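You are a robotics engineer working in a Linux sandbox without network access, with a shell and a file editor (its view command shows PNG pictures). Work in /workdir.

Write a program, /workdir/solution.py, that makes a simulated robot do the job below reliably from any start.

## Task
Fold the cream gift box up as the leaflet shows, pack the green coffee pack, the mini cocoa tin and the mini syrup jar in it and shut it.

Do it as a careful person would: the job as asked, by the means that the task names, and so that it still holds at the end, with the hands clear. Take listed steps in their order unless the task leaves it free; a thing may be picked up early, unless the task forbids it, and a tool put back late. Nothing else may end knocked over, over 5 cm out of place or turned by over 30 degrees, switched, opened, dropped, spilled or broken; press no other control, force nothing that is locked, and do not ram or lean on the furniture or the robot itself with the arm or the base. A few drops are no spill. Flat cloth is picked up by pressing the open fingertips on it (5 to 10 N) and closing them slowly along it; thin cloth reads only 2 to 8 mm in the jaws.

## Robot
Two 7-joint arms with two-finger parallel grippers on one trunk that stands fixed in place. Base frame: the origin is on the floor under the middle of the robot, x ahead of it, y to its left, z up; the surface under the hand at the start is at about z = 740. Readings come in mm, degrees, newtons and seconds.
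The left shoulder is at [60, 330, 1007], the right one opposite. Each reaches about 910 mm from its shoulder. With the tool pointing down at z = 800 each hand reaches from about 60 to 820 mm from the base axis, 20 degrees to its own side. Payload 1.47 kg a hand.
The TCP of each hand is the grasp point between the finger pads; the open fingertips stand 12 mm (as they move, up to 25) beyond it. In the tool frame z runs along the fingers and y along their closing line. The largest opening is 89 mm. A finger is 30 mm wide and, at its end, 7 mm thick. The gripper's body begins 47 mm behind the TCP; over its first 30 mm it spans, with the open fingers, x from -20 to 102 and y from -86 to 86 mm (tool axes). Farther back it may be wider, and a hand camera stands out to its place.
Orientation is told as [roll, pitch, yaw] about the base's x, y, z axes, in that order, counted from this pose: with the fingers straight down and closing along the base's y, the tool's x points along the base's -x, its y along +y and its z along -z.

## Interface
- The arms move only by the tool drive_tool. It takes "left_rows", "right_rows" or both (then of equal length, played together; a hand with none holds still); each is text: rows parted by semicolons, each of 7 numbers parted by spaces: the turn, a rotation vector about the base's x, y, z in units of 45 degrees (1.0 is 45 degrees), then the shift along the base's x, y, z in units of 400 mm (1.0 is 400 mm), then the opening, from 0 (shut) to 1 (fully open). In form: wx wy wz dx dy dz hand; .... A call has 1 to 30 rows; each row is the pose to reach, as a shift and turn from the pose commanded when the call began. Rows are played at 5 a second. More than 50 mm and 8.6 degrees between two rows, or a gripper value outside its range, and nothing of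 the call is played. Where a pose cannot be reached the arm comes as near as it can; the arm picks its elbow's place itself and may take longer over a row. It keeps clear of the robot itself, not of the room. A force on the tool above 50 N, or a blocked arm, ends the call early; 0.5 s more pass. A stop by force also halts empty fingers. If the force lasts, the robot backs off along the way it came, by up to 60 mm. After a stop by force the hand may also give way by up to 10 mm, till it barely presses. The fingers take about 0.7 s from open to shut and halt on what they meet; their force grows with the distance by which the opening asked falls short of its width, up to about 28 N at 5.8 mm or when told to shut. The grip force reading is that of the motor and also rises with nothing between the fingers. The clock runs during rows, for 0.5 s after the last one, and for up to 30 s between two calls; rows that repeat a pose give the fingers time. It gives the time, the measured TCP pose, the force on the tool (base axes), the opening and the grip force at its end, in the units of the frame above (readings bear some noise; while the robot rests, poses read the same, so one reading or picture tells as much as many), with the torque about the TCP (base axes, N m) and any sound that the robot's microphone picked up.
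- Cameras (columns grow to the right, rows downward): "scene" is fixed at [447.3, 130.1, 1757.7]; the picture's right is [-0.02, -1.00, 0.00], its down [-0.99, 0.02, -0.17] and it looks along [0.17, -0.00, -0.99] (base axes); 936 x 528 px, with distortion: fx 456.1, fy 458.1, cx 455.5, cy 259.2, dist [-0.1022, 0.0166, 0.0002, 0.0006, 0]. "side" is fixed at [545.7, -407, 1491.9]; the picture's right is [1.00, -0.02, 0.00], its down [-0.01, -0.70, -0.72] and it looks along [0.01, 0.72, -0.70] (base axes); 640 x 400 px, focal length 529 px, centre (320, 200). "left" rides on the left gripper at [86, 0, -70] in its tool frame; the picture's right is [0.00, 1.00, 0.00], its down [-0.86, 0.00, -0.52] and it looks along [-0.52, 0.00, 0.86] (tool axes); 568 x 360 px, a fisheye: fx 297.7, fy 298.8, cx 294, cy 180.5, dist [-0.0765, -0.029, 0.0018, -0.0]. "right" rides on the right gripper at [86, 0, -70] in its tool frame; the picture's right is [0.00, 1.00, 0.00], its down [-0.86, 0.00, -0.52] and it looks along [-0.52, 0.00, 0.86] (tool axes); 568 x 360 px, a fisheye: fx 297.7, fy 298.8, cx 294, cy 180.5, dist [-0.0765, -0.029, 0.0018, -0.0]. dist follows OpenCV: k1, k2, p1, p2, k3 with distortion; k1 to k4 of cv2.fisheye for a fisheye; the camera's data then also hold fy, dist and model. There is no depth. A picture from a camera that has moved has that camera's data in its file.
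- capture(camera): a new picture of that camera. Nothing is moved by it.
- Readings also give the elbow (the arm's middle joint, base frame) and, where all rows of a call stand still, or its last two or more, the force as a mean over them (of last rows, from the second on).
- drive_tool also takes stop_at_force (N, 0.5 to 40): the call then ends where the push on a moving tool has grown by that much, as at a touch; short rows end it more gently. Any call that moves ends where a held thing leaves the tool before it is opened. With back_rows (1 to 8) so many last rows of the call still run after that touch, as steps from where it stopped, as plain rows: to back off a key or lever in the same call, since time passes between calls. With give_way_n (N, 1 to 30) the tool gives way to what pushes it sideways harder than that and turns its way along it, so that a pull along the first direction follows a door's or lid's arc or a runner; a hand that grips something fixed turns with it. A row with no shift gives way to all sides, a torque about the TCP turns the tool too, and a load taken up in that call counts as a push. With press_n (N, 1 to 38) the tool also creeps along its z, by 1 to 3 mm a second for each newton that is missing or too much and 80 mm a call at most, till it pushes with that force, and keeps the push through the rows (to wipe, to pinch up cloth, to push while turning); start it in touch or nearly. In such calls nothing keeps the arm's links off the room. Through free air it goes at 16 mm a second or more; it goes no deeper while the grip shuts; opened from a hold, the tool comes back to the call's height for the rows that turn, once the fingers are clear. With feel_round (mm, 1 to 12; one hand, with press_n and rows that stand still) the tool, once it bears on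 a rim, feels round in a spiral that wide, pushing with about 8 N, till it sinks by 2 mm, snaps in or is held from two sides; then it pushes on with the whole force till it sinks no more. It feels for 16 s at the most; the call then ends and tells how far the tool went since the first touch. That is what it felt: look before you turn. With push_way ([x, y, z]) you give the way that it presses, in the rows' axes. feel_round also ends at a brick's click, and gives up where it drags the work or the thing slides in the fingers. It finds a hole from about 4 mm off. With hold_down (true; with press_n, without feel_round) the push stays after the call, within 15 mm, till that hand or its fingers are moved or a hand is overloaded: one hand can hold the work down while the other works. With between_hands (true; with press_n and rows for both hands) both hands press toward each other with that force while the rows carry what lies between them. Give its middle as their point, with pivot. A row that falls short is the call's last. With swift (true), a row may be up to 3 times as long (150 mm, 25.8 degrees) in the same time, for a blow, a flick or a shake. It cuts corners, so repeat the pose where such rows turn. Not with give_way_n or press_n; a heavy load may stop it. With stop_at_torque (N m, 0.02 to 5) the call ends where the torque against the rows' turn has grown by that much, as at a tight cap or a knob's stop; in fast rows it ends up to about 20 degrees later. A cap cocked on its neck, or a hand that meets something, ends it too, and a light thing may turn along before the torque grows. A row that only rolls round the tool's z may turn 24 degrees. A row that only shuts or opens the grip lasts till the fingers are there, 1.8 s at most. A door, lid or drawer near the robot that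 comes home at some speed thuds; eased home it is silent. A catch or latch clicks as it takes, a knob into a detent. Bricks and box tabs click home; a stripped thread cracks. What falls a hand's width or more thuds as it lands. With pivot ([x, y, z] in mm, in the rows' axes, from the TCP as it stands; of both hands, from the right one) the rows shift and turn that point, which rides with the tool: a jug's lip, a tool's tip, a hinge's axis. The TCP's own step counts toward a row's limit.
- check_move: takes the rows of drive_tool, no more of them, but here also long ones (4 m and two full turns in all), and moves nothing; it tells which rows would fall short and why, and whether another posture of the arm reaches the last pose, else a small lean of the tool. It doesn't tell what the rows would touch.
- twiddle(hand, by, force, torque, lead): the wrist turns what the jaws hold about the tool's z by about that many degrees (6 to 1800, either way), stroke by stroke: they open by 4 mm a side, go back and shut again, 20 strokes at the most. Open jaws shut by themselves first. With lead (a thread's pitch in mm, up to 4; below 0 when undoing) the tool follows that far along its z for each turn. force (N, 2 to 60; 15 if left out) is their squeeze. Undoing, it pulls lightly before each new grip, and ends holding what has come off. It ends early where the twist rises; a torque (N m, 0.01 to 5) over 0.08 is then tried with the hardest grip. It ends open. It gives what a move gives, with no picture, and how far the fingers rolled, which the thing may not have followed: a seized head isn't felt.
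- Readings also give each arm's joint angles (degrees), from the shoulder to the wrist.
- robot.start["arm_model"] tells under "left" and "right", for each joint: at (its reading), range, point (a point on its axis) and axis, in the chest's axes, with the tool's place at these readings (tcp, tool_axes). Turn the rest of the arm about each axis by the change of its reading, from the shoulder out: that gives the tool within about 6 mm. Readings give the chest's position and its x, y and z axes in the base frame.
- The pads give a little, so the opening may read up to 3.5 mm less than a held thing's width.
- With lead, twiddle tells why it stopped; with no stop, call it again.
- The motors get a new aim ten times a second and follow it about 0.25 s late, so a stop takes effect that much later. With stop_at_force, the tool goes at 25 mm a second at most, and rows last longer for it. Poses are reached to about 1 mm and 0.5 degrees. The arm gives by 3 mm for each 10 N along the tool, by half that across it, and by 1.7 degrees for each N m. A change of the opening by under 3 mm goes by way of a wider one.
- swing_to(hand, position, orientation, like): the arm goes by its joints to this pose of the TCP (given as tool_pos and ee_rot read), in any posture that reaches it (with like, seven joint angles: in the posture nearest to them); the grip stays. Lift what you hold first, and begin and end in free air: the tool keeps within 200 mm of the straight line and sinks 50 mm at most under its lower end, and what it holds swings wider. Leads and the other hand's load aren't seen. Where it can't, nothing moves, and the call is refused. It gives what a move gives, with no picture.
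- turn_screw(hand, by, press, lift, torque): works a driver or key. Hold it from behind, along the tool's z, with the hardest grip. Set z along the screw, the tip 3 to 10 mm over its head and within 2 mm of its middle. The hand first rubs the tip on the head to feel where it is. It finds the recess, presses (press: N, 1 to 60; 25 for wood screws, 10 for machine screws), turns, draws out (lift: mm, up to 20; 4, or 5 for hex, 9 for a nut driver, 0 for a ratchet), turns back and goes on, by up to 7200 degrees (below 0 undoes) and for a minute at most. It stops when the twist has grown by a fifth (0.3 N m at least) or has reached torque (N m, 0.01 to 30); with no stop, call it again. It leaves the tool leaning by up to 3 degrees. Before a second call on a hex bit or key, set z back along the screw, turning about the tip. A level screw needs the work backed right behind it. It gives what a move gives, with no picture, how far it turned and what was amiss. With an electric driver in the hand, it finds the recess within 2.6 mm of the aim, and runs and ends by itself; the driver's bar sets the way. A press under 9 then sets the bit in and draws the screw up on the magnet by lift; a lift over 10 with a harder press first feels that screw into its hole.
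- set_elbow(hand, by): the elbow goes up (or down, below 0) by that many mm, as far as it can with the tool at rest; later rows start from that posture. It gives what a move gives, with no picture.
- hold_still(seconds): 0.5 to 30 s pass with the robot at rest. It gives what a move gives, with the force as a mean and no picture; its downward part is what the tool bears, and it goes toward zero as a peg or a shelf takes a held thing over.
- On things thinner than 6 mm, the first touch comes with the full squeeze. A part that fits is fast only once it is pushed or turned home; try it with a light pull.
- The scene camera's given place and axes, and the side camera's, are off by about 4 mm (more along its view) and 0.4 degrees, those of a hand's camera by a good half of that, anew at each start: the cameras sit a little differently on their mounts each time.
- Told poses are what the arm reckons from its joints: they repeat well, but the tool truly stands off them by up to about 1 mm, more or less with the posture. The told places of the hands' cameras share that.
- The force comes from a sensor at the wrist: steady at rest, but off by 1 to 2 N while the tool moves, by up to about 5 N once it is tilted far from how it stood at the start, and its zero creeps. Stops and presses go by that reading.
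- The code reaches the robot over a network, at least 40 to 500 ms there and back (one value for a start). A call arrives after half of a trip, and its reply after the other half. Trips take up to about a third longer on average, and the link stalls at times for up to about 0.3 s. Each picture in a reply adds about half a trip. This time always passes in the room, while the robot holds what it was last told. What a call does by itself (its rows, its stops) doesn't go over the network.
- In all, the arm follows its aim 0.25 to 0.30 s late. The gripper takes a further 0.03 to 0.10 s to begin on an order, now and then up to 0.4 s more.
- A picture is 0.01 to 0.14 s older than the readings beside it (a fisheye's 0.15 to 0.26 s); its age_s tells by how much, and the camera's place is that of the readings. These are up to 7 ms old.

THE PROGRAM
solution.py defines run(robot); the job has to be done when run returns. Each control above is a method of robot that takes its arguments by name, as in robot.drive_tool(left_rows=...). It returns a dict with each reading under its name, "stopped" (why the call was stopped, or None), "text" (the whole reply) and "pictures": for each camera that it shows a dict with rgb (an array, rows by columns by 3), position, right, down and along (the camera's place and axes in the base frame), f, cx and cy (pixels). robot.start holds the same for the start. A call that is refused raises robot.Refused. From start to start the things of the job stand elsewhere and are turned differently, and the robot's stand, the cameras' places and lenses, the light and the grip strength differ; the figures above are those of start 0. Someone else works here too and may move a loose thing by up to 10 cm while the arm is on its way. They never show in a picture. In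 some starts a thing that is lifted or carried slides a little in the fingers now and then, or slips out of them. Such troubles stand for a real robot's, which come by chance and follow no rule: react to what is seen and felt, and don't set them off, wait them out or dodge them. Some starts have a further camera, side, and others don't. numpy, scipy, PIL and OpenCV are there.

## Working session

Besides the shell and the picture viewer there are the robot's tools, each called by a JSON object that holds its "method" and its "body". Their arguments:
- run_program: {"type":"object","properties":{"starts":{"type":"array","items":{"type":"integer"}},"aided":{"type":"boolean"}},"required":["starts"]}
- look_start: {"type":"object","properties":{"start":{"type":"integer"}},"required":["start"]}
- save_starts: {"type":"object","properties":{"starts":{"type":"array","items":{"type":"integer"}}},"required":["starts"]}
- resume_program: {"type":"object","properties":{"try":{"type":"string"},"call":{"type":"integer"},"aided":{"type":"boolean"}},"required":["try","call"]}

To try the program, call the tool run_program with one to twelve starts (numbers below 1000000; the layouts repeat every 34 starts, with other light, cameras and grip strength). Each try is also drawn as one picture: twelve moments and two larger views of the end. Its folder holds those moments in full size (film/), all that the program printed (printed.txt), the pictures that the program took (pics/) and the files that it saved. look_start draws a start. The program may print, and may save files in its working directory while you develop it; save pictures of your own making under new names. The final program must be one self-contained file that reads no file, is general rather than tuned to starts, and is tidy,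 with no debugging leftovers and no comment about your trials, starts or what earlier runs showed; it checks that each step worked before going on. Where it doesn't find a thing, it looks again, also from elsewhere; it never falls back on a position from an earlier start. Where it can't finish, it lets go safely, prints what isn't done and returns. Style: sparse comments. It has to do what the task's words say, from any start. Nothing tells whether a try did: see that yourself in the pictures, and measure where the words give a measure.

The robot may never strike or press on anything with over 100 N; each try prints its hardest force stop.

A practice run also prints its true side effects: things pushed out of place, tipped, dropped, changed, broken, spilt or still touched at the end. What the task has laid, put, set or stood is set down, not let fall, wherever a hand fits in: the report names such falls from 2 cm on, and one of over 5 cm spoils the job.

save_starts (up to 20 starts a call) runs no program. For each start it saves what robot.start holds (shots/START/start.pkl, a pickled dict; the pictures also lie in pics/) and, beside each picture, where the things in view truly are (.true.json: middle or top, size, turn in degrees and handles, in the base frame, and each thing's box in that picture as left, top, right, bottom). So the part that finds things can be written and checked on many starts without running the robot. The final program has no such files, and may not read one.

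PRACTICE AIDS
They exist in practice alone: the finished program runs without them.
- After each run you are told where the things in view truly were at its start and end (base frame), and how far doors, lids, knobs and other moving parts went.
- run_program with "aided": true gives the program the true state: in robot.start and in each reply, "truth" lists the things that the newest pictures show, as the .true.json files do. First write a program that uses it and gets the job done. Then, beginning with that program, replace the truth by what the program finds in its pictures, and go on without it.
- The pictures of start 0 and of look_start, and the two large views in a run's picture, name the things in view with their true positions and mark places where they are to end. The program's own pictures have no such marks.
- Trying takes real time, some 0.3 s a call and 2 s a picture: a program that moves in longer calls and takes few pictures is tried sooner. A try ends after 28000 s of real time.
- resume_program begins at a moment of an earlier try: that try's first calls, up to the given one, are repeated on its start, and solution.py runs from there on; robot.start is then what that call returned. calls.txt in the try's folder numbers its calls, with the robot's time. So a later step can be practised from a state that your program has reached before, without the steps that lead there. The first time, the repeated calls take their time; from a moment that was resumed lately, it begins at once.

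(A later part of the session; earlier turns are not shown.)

```bash
cd /workdir; cat tmp/sim.py; cat tmp/cam.py; ls runs
```

```text
import sys,os,json; sys.path.insert(0,'/workdir'); os.chdir('/workdir/tmp')
from solution import *
import builtins; print=builtins.print
def fromlog(run,i=-1):
    r=json.loads(open(f'/workdir/runs/{run}/joints.txt').read().split('\n')[:-1][i])
    s={'chest position':[0,0,1007.],'arm_model':MODEL}
    for j,h in enumerate(HANDS):
        for k,n in enumerate(('_joint angles','_tool_pos','_ee_rot','_elbow','_force','_finger_gap')): s[h+n]=r[1+6*j+k]
    class R: start=s
    return Rig(R)
def survey(rig,h,path,verbose=True):
    rig.mind(OTHER[h],[]); arm=rig.arm[h]; res=[]
    for q0 in arm.postures(*path[0][:2]):
        c,q=rig.rehearse(h,q0,path[:1]+path); res.append(c)
        if verbose: print(round(c),q0.round(),q.round())
    return max(res,default=-999)
def handpts(gap):
    """points on the hand's hull (tool frame)"""
    t=tip(gap)[2]; P=[]
    for s in(-1,1):
        for d,xw,th in((0,15,6),(10,15,6),(10,8,13),(25,15,6),(40,8,13),(40,15,6),(55,12,20)):
            for x in(-xw,0,xw): P+= [[x,s*(gap/2+th),t-d],[x,s*gap/2,t-d]]
        for d in(58,72): P+=[[x,s*(52+gap*.3),23.7-d] for x in(-12,12)]
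    for d in(70,85,100,120,150):
        P+=[[x,y,23.7-d] for x in(-20,0,37) for y in(-52,-26,0,26,52)]
    P+=[[x,y,23.7-d] for x in(-58,-33) for y in(-25,25) for d in(108,146)]
    P+=[[86+x,y,-70+z] for x in(-18,18) for y in(-18,18) for z in(-18,18)]
    return np.array(P,float)
def dist(pose,solids):
    P=pose[0]+handpts(pose[2])@pose[1].T; out=[]
    for f,lo,hi in solids:
        p=f.into(P); d=np.linalg.norm(p-np.clip(p,lo,hi),axis=1); out.append(d.min())
    return np.round(out,1),round(P[:,2].min()-TABLE,1)
def why(rig,h,q,transit=False):
    arm=rig.arm[h]; c,r,n=arm.spheres(q),arm.RADII,arm.LINKS
    apart=np.linalg.norm(c[:,None]-rig.others[0][None],axis=2)-r[:,None]-r[None]-20; apart[n:,n:]+=35 if transit else 60
    return dict(lim=round((3*np.minimum(q-arm.low,arm.high-q)).min()),wall=round((rig.wall-c[:,1]-r).min()),table=round((c[:n,2]-r[:n]-TABLE).min()),apart=(round(apart.min()),tuple(map(int,np.unravel_index(apart.argmin(),apart.shape)))),sing=round(3*np.hypot(q[[1,5]],(np.abs(q[[2,4]])-90)/2).min()-30))
class Refused(Exception): pass
class Mock:
    """kinematic stand-in"""
    Refused=Refused
    def __init__(s,start):
        s.start=dict(start); rig=Rig(s); s.arm=rig.arm; s.q={h:rig.joints(h) for h in HANDS}; s.c=dict(rig.cmd); s.t=0; s.trace=[]; s.hook=None
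    def reply(s):
        r={'stopped':None,'t':s.t,'pictures':{}}
        for h in HANDS:
            p,R,g=s.c[h]
            r.update({h+'_tool_pos':p,h+'_ee_rot':Rotation.from_matrix(R@DOWN.T).as_euler('xyz',degrees=True).tolist(),h+'_finger_gap':g,h+'_force':[0,0,0],h+'_joint angles':s.q[h].tolist()})
            r[h+'_tool_pos']=p.tolist(); r[h+'_elbow']=[0,0,0]
        return r
    def drive_tool(s,**kw):
        rows={h:np.array([r.split() for r in kw[h+'_rows'].split(';')],float) for h in HANDS if h+'_rows' in kw}; c0=dict(s.c)
        for i in range(len(next(iter(rows.values())))):
            for h,r in rows.items():
                r=r[i]; s.c[h]=(c0[h][0]+400*r[3:6],Rotation.from_rotvec(np.radians(45*r[:3])).as_matrix()@c0[h][1],r[6]*SPAN)
                s.q[h],miss,_=s.arm[h].ik(s.q[h],*s.c[h][:2])
                if s.hook: s.hook(h,s.q,s.c,miss)
            s.t+=.2
        s.t+=.7; return s.reply()
    def swing_to(s,hand,position,orientation,like):
        s.c[hand]=(np.array(position),Rotation.from_euler('xyz',orientation,degrees=True).as_matrix()@DOWN,s.c[hand][2]); s.q[hand]=np.array(like); s.t+=5; return s.reply()
    def hold_still(s,seconds): return s.reply()
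def mocked(run,i=-1):
    import solution
    solution.snap=lambda *a:None; solution.st=lambda *a:None; solution.print=print
    return Rig(Mock(fromlog(run,i).reply))
import numpy as np, cv2, json, pickle
def project(p, P):
    P=np.asarray(P,float); d=P-np.asarray(p['position'],float)
    x=d@np.asarray(p['right']); y=d@np.asarray(p['down']); z=d@np.asarray(p['along'])
    fx=p['f']; fy=p.get('fy',fx); k=p.get('dist'); m=p.get('model')
    if m=='fisheye':
        r=np.hypot(x,y)+1e-9; th=np.arctan2(r,z); t2=th*th
        td=th*(1+t2*(k[0]+t2*(k[1]+t2*(k[2]+t2*k[3]))))
        a,b=x/r*td,y/r*td
    else:
        a,b=x/z,y/z
        if k is not None:
            r2=a*a+b*b; g=1+r2*(k[0]+r2*(k[1]+r2*k[4]))
            a,b=a*g+2*k[2]*a*b+k[3]*(r2+2*a*a), b*g+k[2]*(r2+2*b*b)+2*k[3]*a*b
    return np.stack([fx*a+p['cx'],fy*b+p['cy']],-1)
def ortho(p,x0,x1,y0,y1,z,res=1.0):
    X,Y=np.meshgrid(np.arange(x1,x0,-res),np.arange(y1,y0,-res),indexing='ij')
    uv=project(p,np.stack([X,Y,np.full_like(X,z)],-1)).astype(np.float32)
    return cv2.remap(p['rgb'],uv[...,0],uv[...,1],cv2.INTER_CUBIC)
def load(i): return pickle.load(open(f'/workdir/shots/{i}/start.pkl','rb'))
def truth(i):
    import glob
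    th={}
    for f in glob.glob(f'/workdir/shots/{i}/pics/*.true.json'):
        for t in json.load(open(f))['things']: th[t['name']]=t
    return th
003_start0
004_start0
005_start0
006_start0
007_start0
008_start20
009_start0
010_start0
011_start0
012_start0
013_start0
014_start0
015_start0
016_start0
017_start0
018_start0
019_start0
020_start0
021_start0
022_start0
023_start0
024_start0
025_start0
026_start0
027_start0
028_start0
029_start0
030_start0
031_start0
032_start0
033_start0
034_start0
035_start0
036_start0
037_start0
038_start0
039_start0
040_start0
041_start0
042_start0
043_start0
044_start0
```

```bash
cd /workdir; for r in 033 034 035 036 040 044; do d=$(ls -d runs/$r* 2>/dev/null); echo "=== $d"; ls $d | head -30; done 2>&1 | head -120
```

```text
=== runs/033_start0
calls.txt
film
film.png
joints.txt
leftr1.json
leftr1.png
leftr2.json
leftr2.png
leftr3.json
leftr3.png
leftr4.json
leftr4.png
log.txt
pics
printed.txt
rightr1.json
rightr1.png
rightr2.json
rightr2.png
rightr3.json
rightr3.png
s0.json
s0.png
s1.json
s1.png
solution.py
=== runs/034_start0
calls.txt
film
film.png
hpack.json
hpack.png
joints.txt
log.txt
p0.json
p0.png
pics
ppack.json
ppack.png
printed.txt
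s2.json
s2.png
s3.json
s3.png
s4.json
s4.png
solution.py
=== runs/035_start0
calls.txt
film
film.png
hpack.json
hpack.png
htin.json
htin.png
joints.txt
log.txt
p0.json
p0.png
pics
ppack.json
ppack.png
printed.txt
ptin.json
ptin.png
solution.py
=== runs/036_start0
calls.txt
film
film.png
hjar.json
hjar.png
joints.txt
log.txt
p0.json
p0.png
pics
pjar.json
pjar.png
printed.txt
solution.py
=== runs/040_start0
calls.txt
film
film.png
joints.txt
leftw10.json
leftw10.png
leftw9.json
leftw9.png
log.txt
pics
printed.txt
rightw10.json
rightw10.png
rightw9.json
rightw9.png
solution.py
=== runs/044_start0
calls.txt
film
film.png
joints.txt
log.txt
pics
printed.txt
r12.json
r12.png
r15.json
r15.png
r3.json
r3.png
r9.json
r9.png
s0.json
s0.png
s12.json
s12.png
s15.json
```

```bash
cd /workdir; for r in 028 029 030 031 032 033 034 035 036 037 038 039 040 044; do echo "=== $r"; sed -n '/^def run/,$p' runs/${r}_start0/solution.py | cut -c1-220; done
```

```text
=== 028
def run(robot):
    rig=Rig(Spy(robot)); rig.wall,rig.leaflet=499,800
    B=Frame.flat(465,-16,0)
    rig.cmd['right']=front_grip(B,-60,90,-1,0)
    raise_back(rig,B,-60)
=== 029
def run(robot):
    rig=Rig(Spy(robot)); rig.wall,rig.leaflet=499,800
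    B=Frame.flat(465,-16,0)
    rig.cmd['right']=front_grip(B,-60,90,-1,0)
    fold_side(rig,Frame.flat(465,-14.5,0),1,-61.5,70)
=== 030
def run(robot):
    rig=Rig(Spy(robot)); rig.wall,rig.leaflet=499,800
    B=Frame.flat(465,-16,0)
    rig.cmd['right']=front_grip(B,-60,90,-1,0)
    fold_side(rig,Frame.flat(465,-14.5,0),1,-61.5,70)
=== 031
def run(robot):
    rig=Rig(Spy(robot)); rig.wall,rig.leaflet=499,800
    B=Frame.flat(465,-16,0)
    rig.cmd['right']=front_grip(B,-60,90,-1,0)
    fold_side(rig,Frame.flat(465,-14.5,0),1,-61.5,70)
=== 032
def run(robot):
    rig=Rig(Spy(robot)); rig.wall,rig.leaflet=499,800
    B=Frame.flat(465,-16,0)
    rig.cmd['right']=front_grip(B,-60,90,-1,0)
    B=Frame.flat(465,-15,0)
    fold_ears(rig,B,1); raise_flap(rig,B,1); take_front(rig,B,1); fold_ears(rig,B,-1); raise_flap(rig,B,-1); take_ears(rig,B,-1)
=== 033
def run(robot):
    rig=Rig(Spy(robot)); rig.wall,rig.leaflet=499,800
    B=Frame.flat(464.5,-16,0)
    rig.cmd['right']=shifted(rig.cmd['right'],-3*Z,0)
    rig.cmd['left']=shifted(rig.cmd['left'],0,0)
    rig.go('right',rig.cmd['right'])
    print(rig.cmd['right'][0],rig.pose('right')[0]); st(rig,'relax','right')
    p=rig.pose('right')
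    for k in range(4):
        f=rig.force('right')
        if f[2]<9: break
        rig.move('right',Z*(f[2]-6)/2.6); st(rig,'relax','right')
    rig.grip('left',24); rig.go('left',backed(rig.cmd['left'],90))
    snap(rig,'side','s0'); st(rig,'free','right')
    roll_over(rig,B,1)
    rig.grip('right',30); rig.go('right',backed(rig.cmd['right'],90))
    snap(rig,'side','s1'); st(rig,'free','left')
    roll_over(rig,B,-1)
    for h in HANDS:
        rig.grip(h,30); rig.go(h,backed(rig.cmd[h],90))
    snap(rig,'side','s2'); st(rig,'free','left')
=== 034
def run(robot):
    rig=Rig(Spy(robot)); rig.wall,rig.leaflet=499,800
    B=Frame.flat(463,-17,0)
    rig.cmd['left']=shifted(rig.cmd['left'],0,0)
    side=-1;h='right'
    def astride(gap,side=-1,w=18):
        return B.at([-4, side * (EAR_HINGE - .25 * max(gap - 10, 0)), w], leaning(side, -X, 0, 8), gap)
    rig.cmd[h]=astride(20)
    rig.go(h,astride(10),astride(0),step=4); st(rig,'shut',h)
    rig.grip(h,0); st(rig,'shut',h)
    for k in range(4):
        rig.play({g:[shifted(rig.cmd[g],-3.5*Z)] for g in HANDS},step=3); st(rig,'drag %s'%rig.force('left'),h)
    rig.play({g:[shifted(rig.cmd[g],9*Z)] for g in HANDS},step=3); st(rig,'relax',h)
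    for h in HANDS:
        rig.grip(h,24); rig.go(h,backed(rig.cmd[h],90))
    snap(rig,'side','s2'); snap(rig,'left','s3'); snap(rig,'right','s4'); st(rig,'free','left')
    rig.go('right',rig.high('right',rig.cmd['right']))
    h='left'
    for name,slot,w,top in(('green coffee pack',(4,47),42,32),('mini cocoa tin',(21,-8),44,37),('mini syrup jar',(-15,-47),40,40)):
        snap(rig,'scene','p0'); t=TRUTH[name]; B=truebox()
        R=leaning(1,-X,0,16)
        best=None
        for yaw in ([t['yaw']+90,t['yaw']-90] if 'coffee' in name else range(-180,180,45)):
            F=Frame.flat(*t['centre'][:2],yaw)
            g=F.at([0,0,top-14],R,w+20)
            others=rig.arm['right'].spheres(rig.joints('right'))
            put=B.at([*slot,CARD+top-14],R,w+20)
            path=[rig.high(h,g),shifted(g,70*Z),g,shifted(g,90*Z),shifted(put,90*Z),put]
            c,q=rig.best_posture(h,rig.joints(h),path,others)
            print(name,round(yaw),round(c))
            if best is None or c>best[0]: best=c,g,put,path
        c,g,put,path=best
        rig.enter(h,path[1:],clear=150)
        rig.go(h,g,step=25); print('grip',rig.grip(h,0))
        rest=rig.force(h)
        rig.go(h,shifted(g,100*Z,0),step=25); print('weight',rig.force(h)-rest)
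        snap(rig,h,'h'+name.split()[-1])
        rig.go(h,shifted(put,100*Z,0),shifted(put,5*Z,0),step=30)
        print('feel',rig.feel(h,-Z,2,12,1.5),B.into(rig.point(h,tip(w))))
        rig.grip(h,w+6)
        rig.go(h,backed(rig.cmd[h],100),step=25)
        snap(rig,h,'p'+name.split()[-1]); st(rig,'put',h); print(B.into(TRUTH[name]['centre']))
    rig.go(h,rig.high(h,rig.cmd[h]))
    snap(rig,'scene','p0')
=== 035
def run(robot):
    rig=Rig(Spy(robot)); rig.wall,rig.leaflet=499,800
    B=Frame.flat(463,-16,0)
    for h in ('right','left'):
        side=SIDE[h]
        p=B.at([-4,side*89,62],leaning(side,-X,0,8),0)
        rig.go(h,shifted(rig.cmd[h],0,0),p,step=25)
        rig.feel(h,-Z,3,12,2); st(rig,'touch %s'%B.into(rig.point(h,tip(0))),h)
        for k in range(5):
            rig.move(h,-2*Z); st(rig,'press %s'%B.into(rig.point(h,tip(0))),h)
        rig.go(h,p,backed(p,60)); st(rig,'off',h)
    rig.go('right',rig.high('right',rig.cmd['right']))
    h='left'
    for name,slot,w,top in(('green coffee pack',(4,47),42,32),('mini cocoa tin',(21,-8),44,37),('mini syrup jar',(-15,-47),40,40)):
        snap(rig,'scene','p0'); t=TRUTH[name]; B=truebox()
        R=leaning(1,-X,0,16)
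        best=None
        gate=B.at([-5,230,130],R,w+6)
        for yaw in ([t['yaw']+90,t['yaw']-90] if 'coffee' in name else range(-180,180,45)):
            F=Frame.flat(*t['centre'][:2],yaw)
            g=F.at([0,0,top-14],R,w+20)
            others=rig.arm['right'].spheres(rig.joints('right'))
            put=B.at([*slot,CARD+top-14],R,w+20)
            path=[rig.high(h,g),shifted(g,70*Z),g,shifted(g,100*Z),gate,shifted(put,90*Z),put]
            c,q=rig.best_posture(h,rig.joints(h),path,others)
            print(name,round(yaw),round(c))
            if best is None or c>best[0]: best=c,g,put,path
        c,g,put,path=best
        rig.go(h,gate)
        rig.enter(h,path[1:],clear=150)
        rig.go(h,g,step=25); print('grip',rig.grip(h,0))
        rest=rig.force(h)
        rig.go(h,shifted(g,100*Z,0),step=25); print('weight',rig.force(h)-rest)
        snap(rig,h,'h'+name.split()[-1])
        rig.go(h,shifted(gate,0,0),shifted(put,80*Z,0),shifted(put,5*Z,0),step=30)
        print('feel',rig.feel(h,-Z,2,12,1.5),B.into(rig.point(h,tip(w))))
        rig.grip(h,w+6)
        rig.go(h,backed(rig.cmd[h],100),step=25)
        snap(rig,h,'p'+name.split()[-1]); st(rig,'put',h); print(B.into(TRUTH[name]['centre']))
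    rig.go(h,gate)
    snap(rig,'scene','p0')
=== 036
def run(robot):
    rig=Rig(Spy(robot)); rig.wall,rig.leaflet=499,800
    B=Frame.flat(463,-15,0)
    park(rig,'right')
    h='left'
    for name,slot,w,top in(('mini syrup jar',(-15,-47),40,40),):
        snap(rig,'scene','p0'); t=TRUTH[name]; B=truebox()
        R=leaning(1,-X,0,16)
        best=None
        gate=B.at([-25,265,100],rot(Z,60)@R,w+6)
        for yaw in range(0,180,45):
            F=Frame.flat(*t['centre'][:2],yaw)
            g=F.at([0,0,top-14],R,w+20)
            others=rig.arm['right'].spheres(rig.joints('right'))
            put=B.at([*slot,CARD+top-14],R,w+20)
            path=[rig.high(h,g),shifted(g,70*Z),g,shifted(g,70*Z),gate,shifted(put,70*Z),put]
            c,q=rig.best_posture(h,rig.joints(h),path,others)
            print(name,round(yaw),round(c))
            if best is None or c>best[0]: best=c,g,put,path
        c,g,put,path=best
        rig.go(h,gate)
        rig.enter(h,path[1:],clear=120)
        rig.go(h,g,step=25); print('grip',rig.grip(h,0))
        rest=rig.force(h)
        rig.go(h,shifted(g,70*Z,0),step=25); print('weight',rig.force(h)-rest)
        snap(rig,h,'h'+name.split()[-1])
        rig.go(h,shifted(gate,0,0),shifted(put,70*Z,0),shifted(put,5*Z,0),step=30)
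        print('feel',rig.feel(h,-Z,2,12,1.5),B.into(rig.point(h,tip(w))))
        rig.grip(h,w+6)
        rig.go(h,backed(rig.cmd[h],100),step=25)
        snap(rig,h,'p'+name.split()[-1]); st(rig,'put',h); print(B.into(TRUTH[name]['centre']))
    hold_front(rig,B,1)
    bend_tuck(rig,B)
    fold_wing(rig,B,-1)
=== 037
def run(robot):
    rig=Rig(Spy(robot)); rig.wall,rig.leaflet=499,800
    B=Frame.flat(463,-15,0); rig.solids=standing(B)
    t=time.time()
    hold_front(rig,B,1)
    bend_tuck(rig,B)
    fold_wing(rig,B,-1)
=== 038
def run(robot):
    rig=Rig(Spy(robot)); rig.wall,rig.leaflet=499,800
    rig.cmd['left']=shifted(rig.cmd['left'],0,0)
    B=Frame.flat(466,-16,0); rig.solids=standing(B)
    bend_tuck(rig,B)
    fold_wing(rig,B,-1)
=== 039
def run(robot):
    rig=Rig(Spy(robot)); rig.wall,rig.leaflet=499,800
    B=Frame.flat(463,-15,0); rig.solids=standing(B)
    hold_side(rig,B,1); bend_tuck(rig,B); let_go(rig,'left',24,50)
    hold_tuck(rig,B,1); fold_wing(rig,B,-1); let_go(rig,'left',24,60)
    rig.go('left',shifted(rig.cmd['left'],[0,230,0]))
    hold_tuck(rig,B,-1); fold_wing(rig,B,1)
    let_go(rig,'right',24,60)
=== 040
def run(robot):
    rig=Rig(Spy(robot)); rig.wall,rig.leaflet=499,800
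    B=Frame.flat(463,-15,0); rig.solids=standing(B)
    hold_side(rig,B,1); bend_tuck(rig,B); let_go(rig,'left',24,50)
    B=Frame.flat(464.5,-16.5,0)
    hold_tuck(rig,B,1); fold_wing(rig,B,-1); let_go(rig,'left',24,60)
    park(rig,'left')
    hold_tuck(rig,B,-1); fold_wing(rig,B,1)
    let_go(rig,'right',24,60)
=== 044
def run(robot):
    rig=Rig(Spy(robot)); rig.wall,rig.leaflet=499,800
    snap(rig,'side','s0'); B=truebox(); print(B.o,B.yaw); rig.solids=standing(B)
    shut_lid(rig,B)
    robot.hold_still(seconds=3); snap(rig,'side','s21'); st(rig,'end')
```

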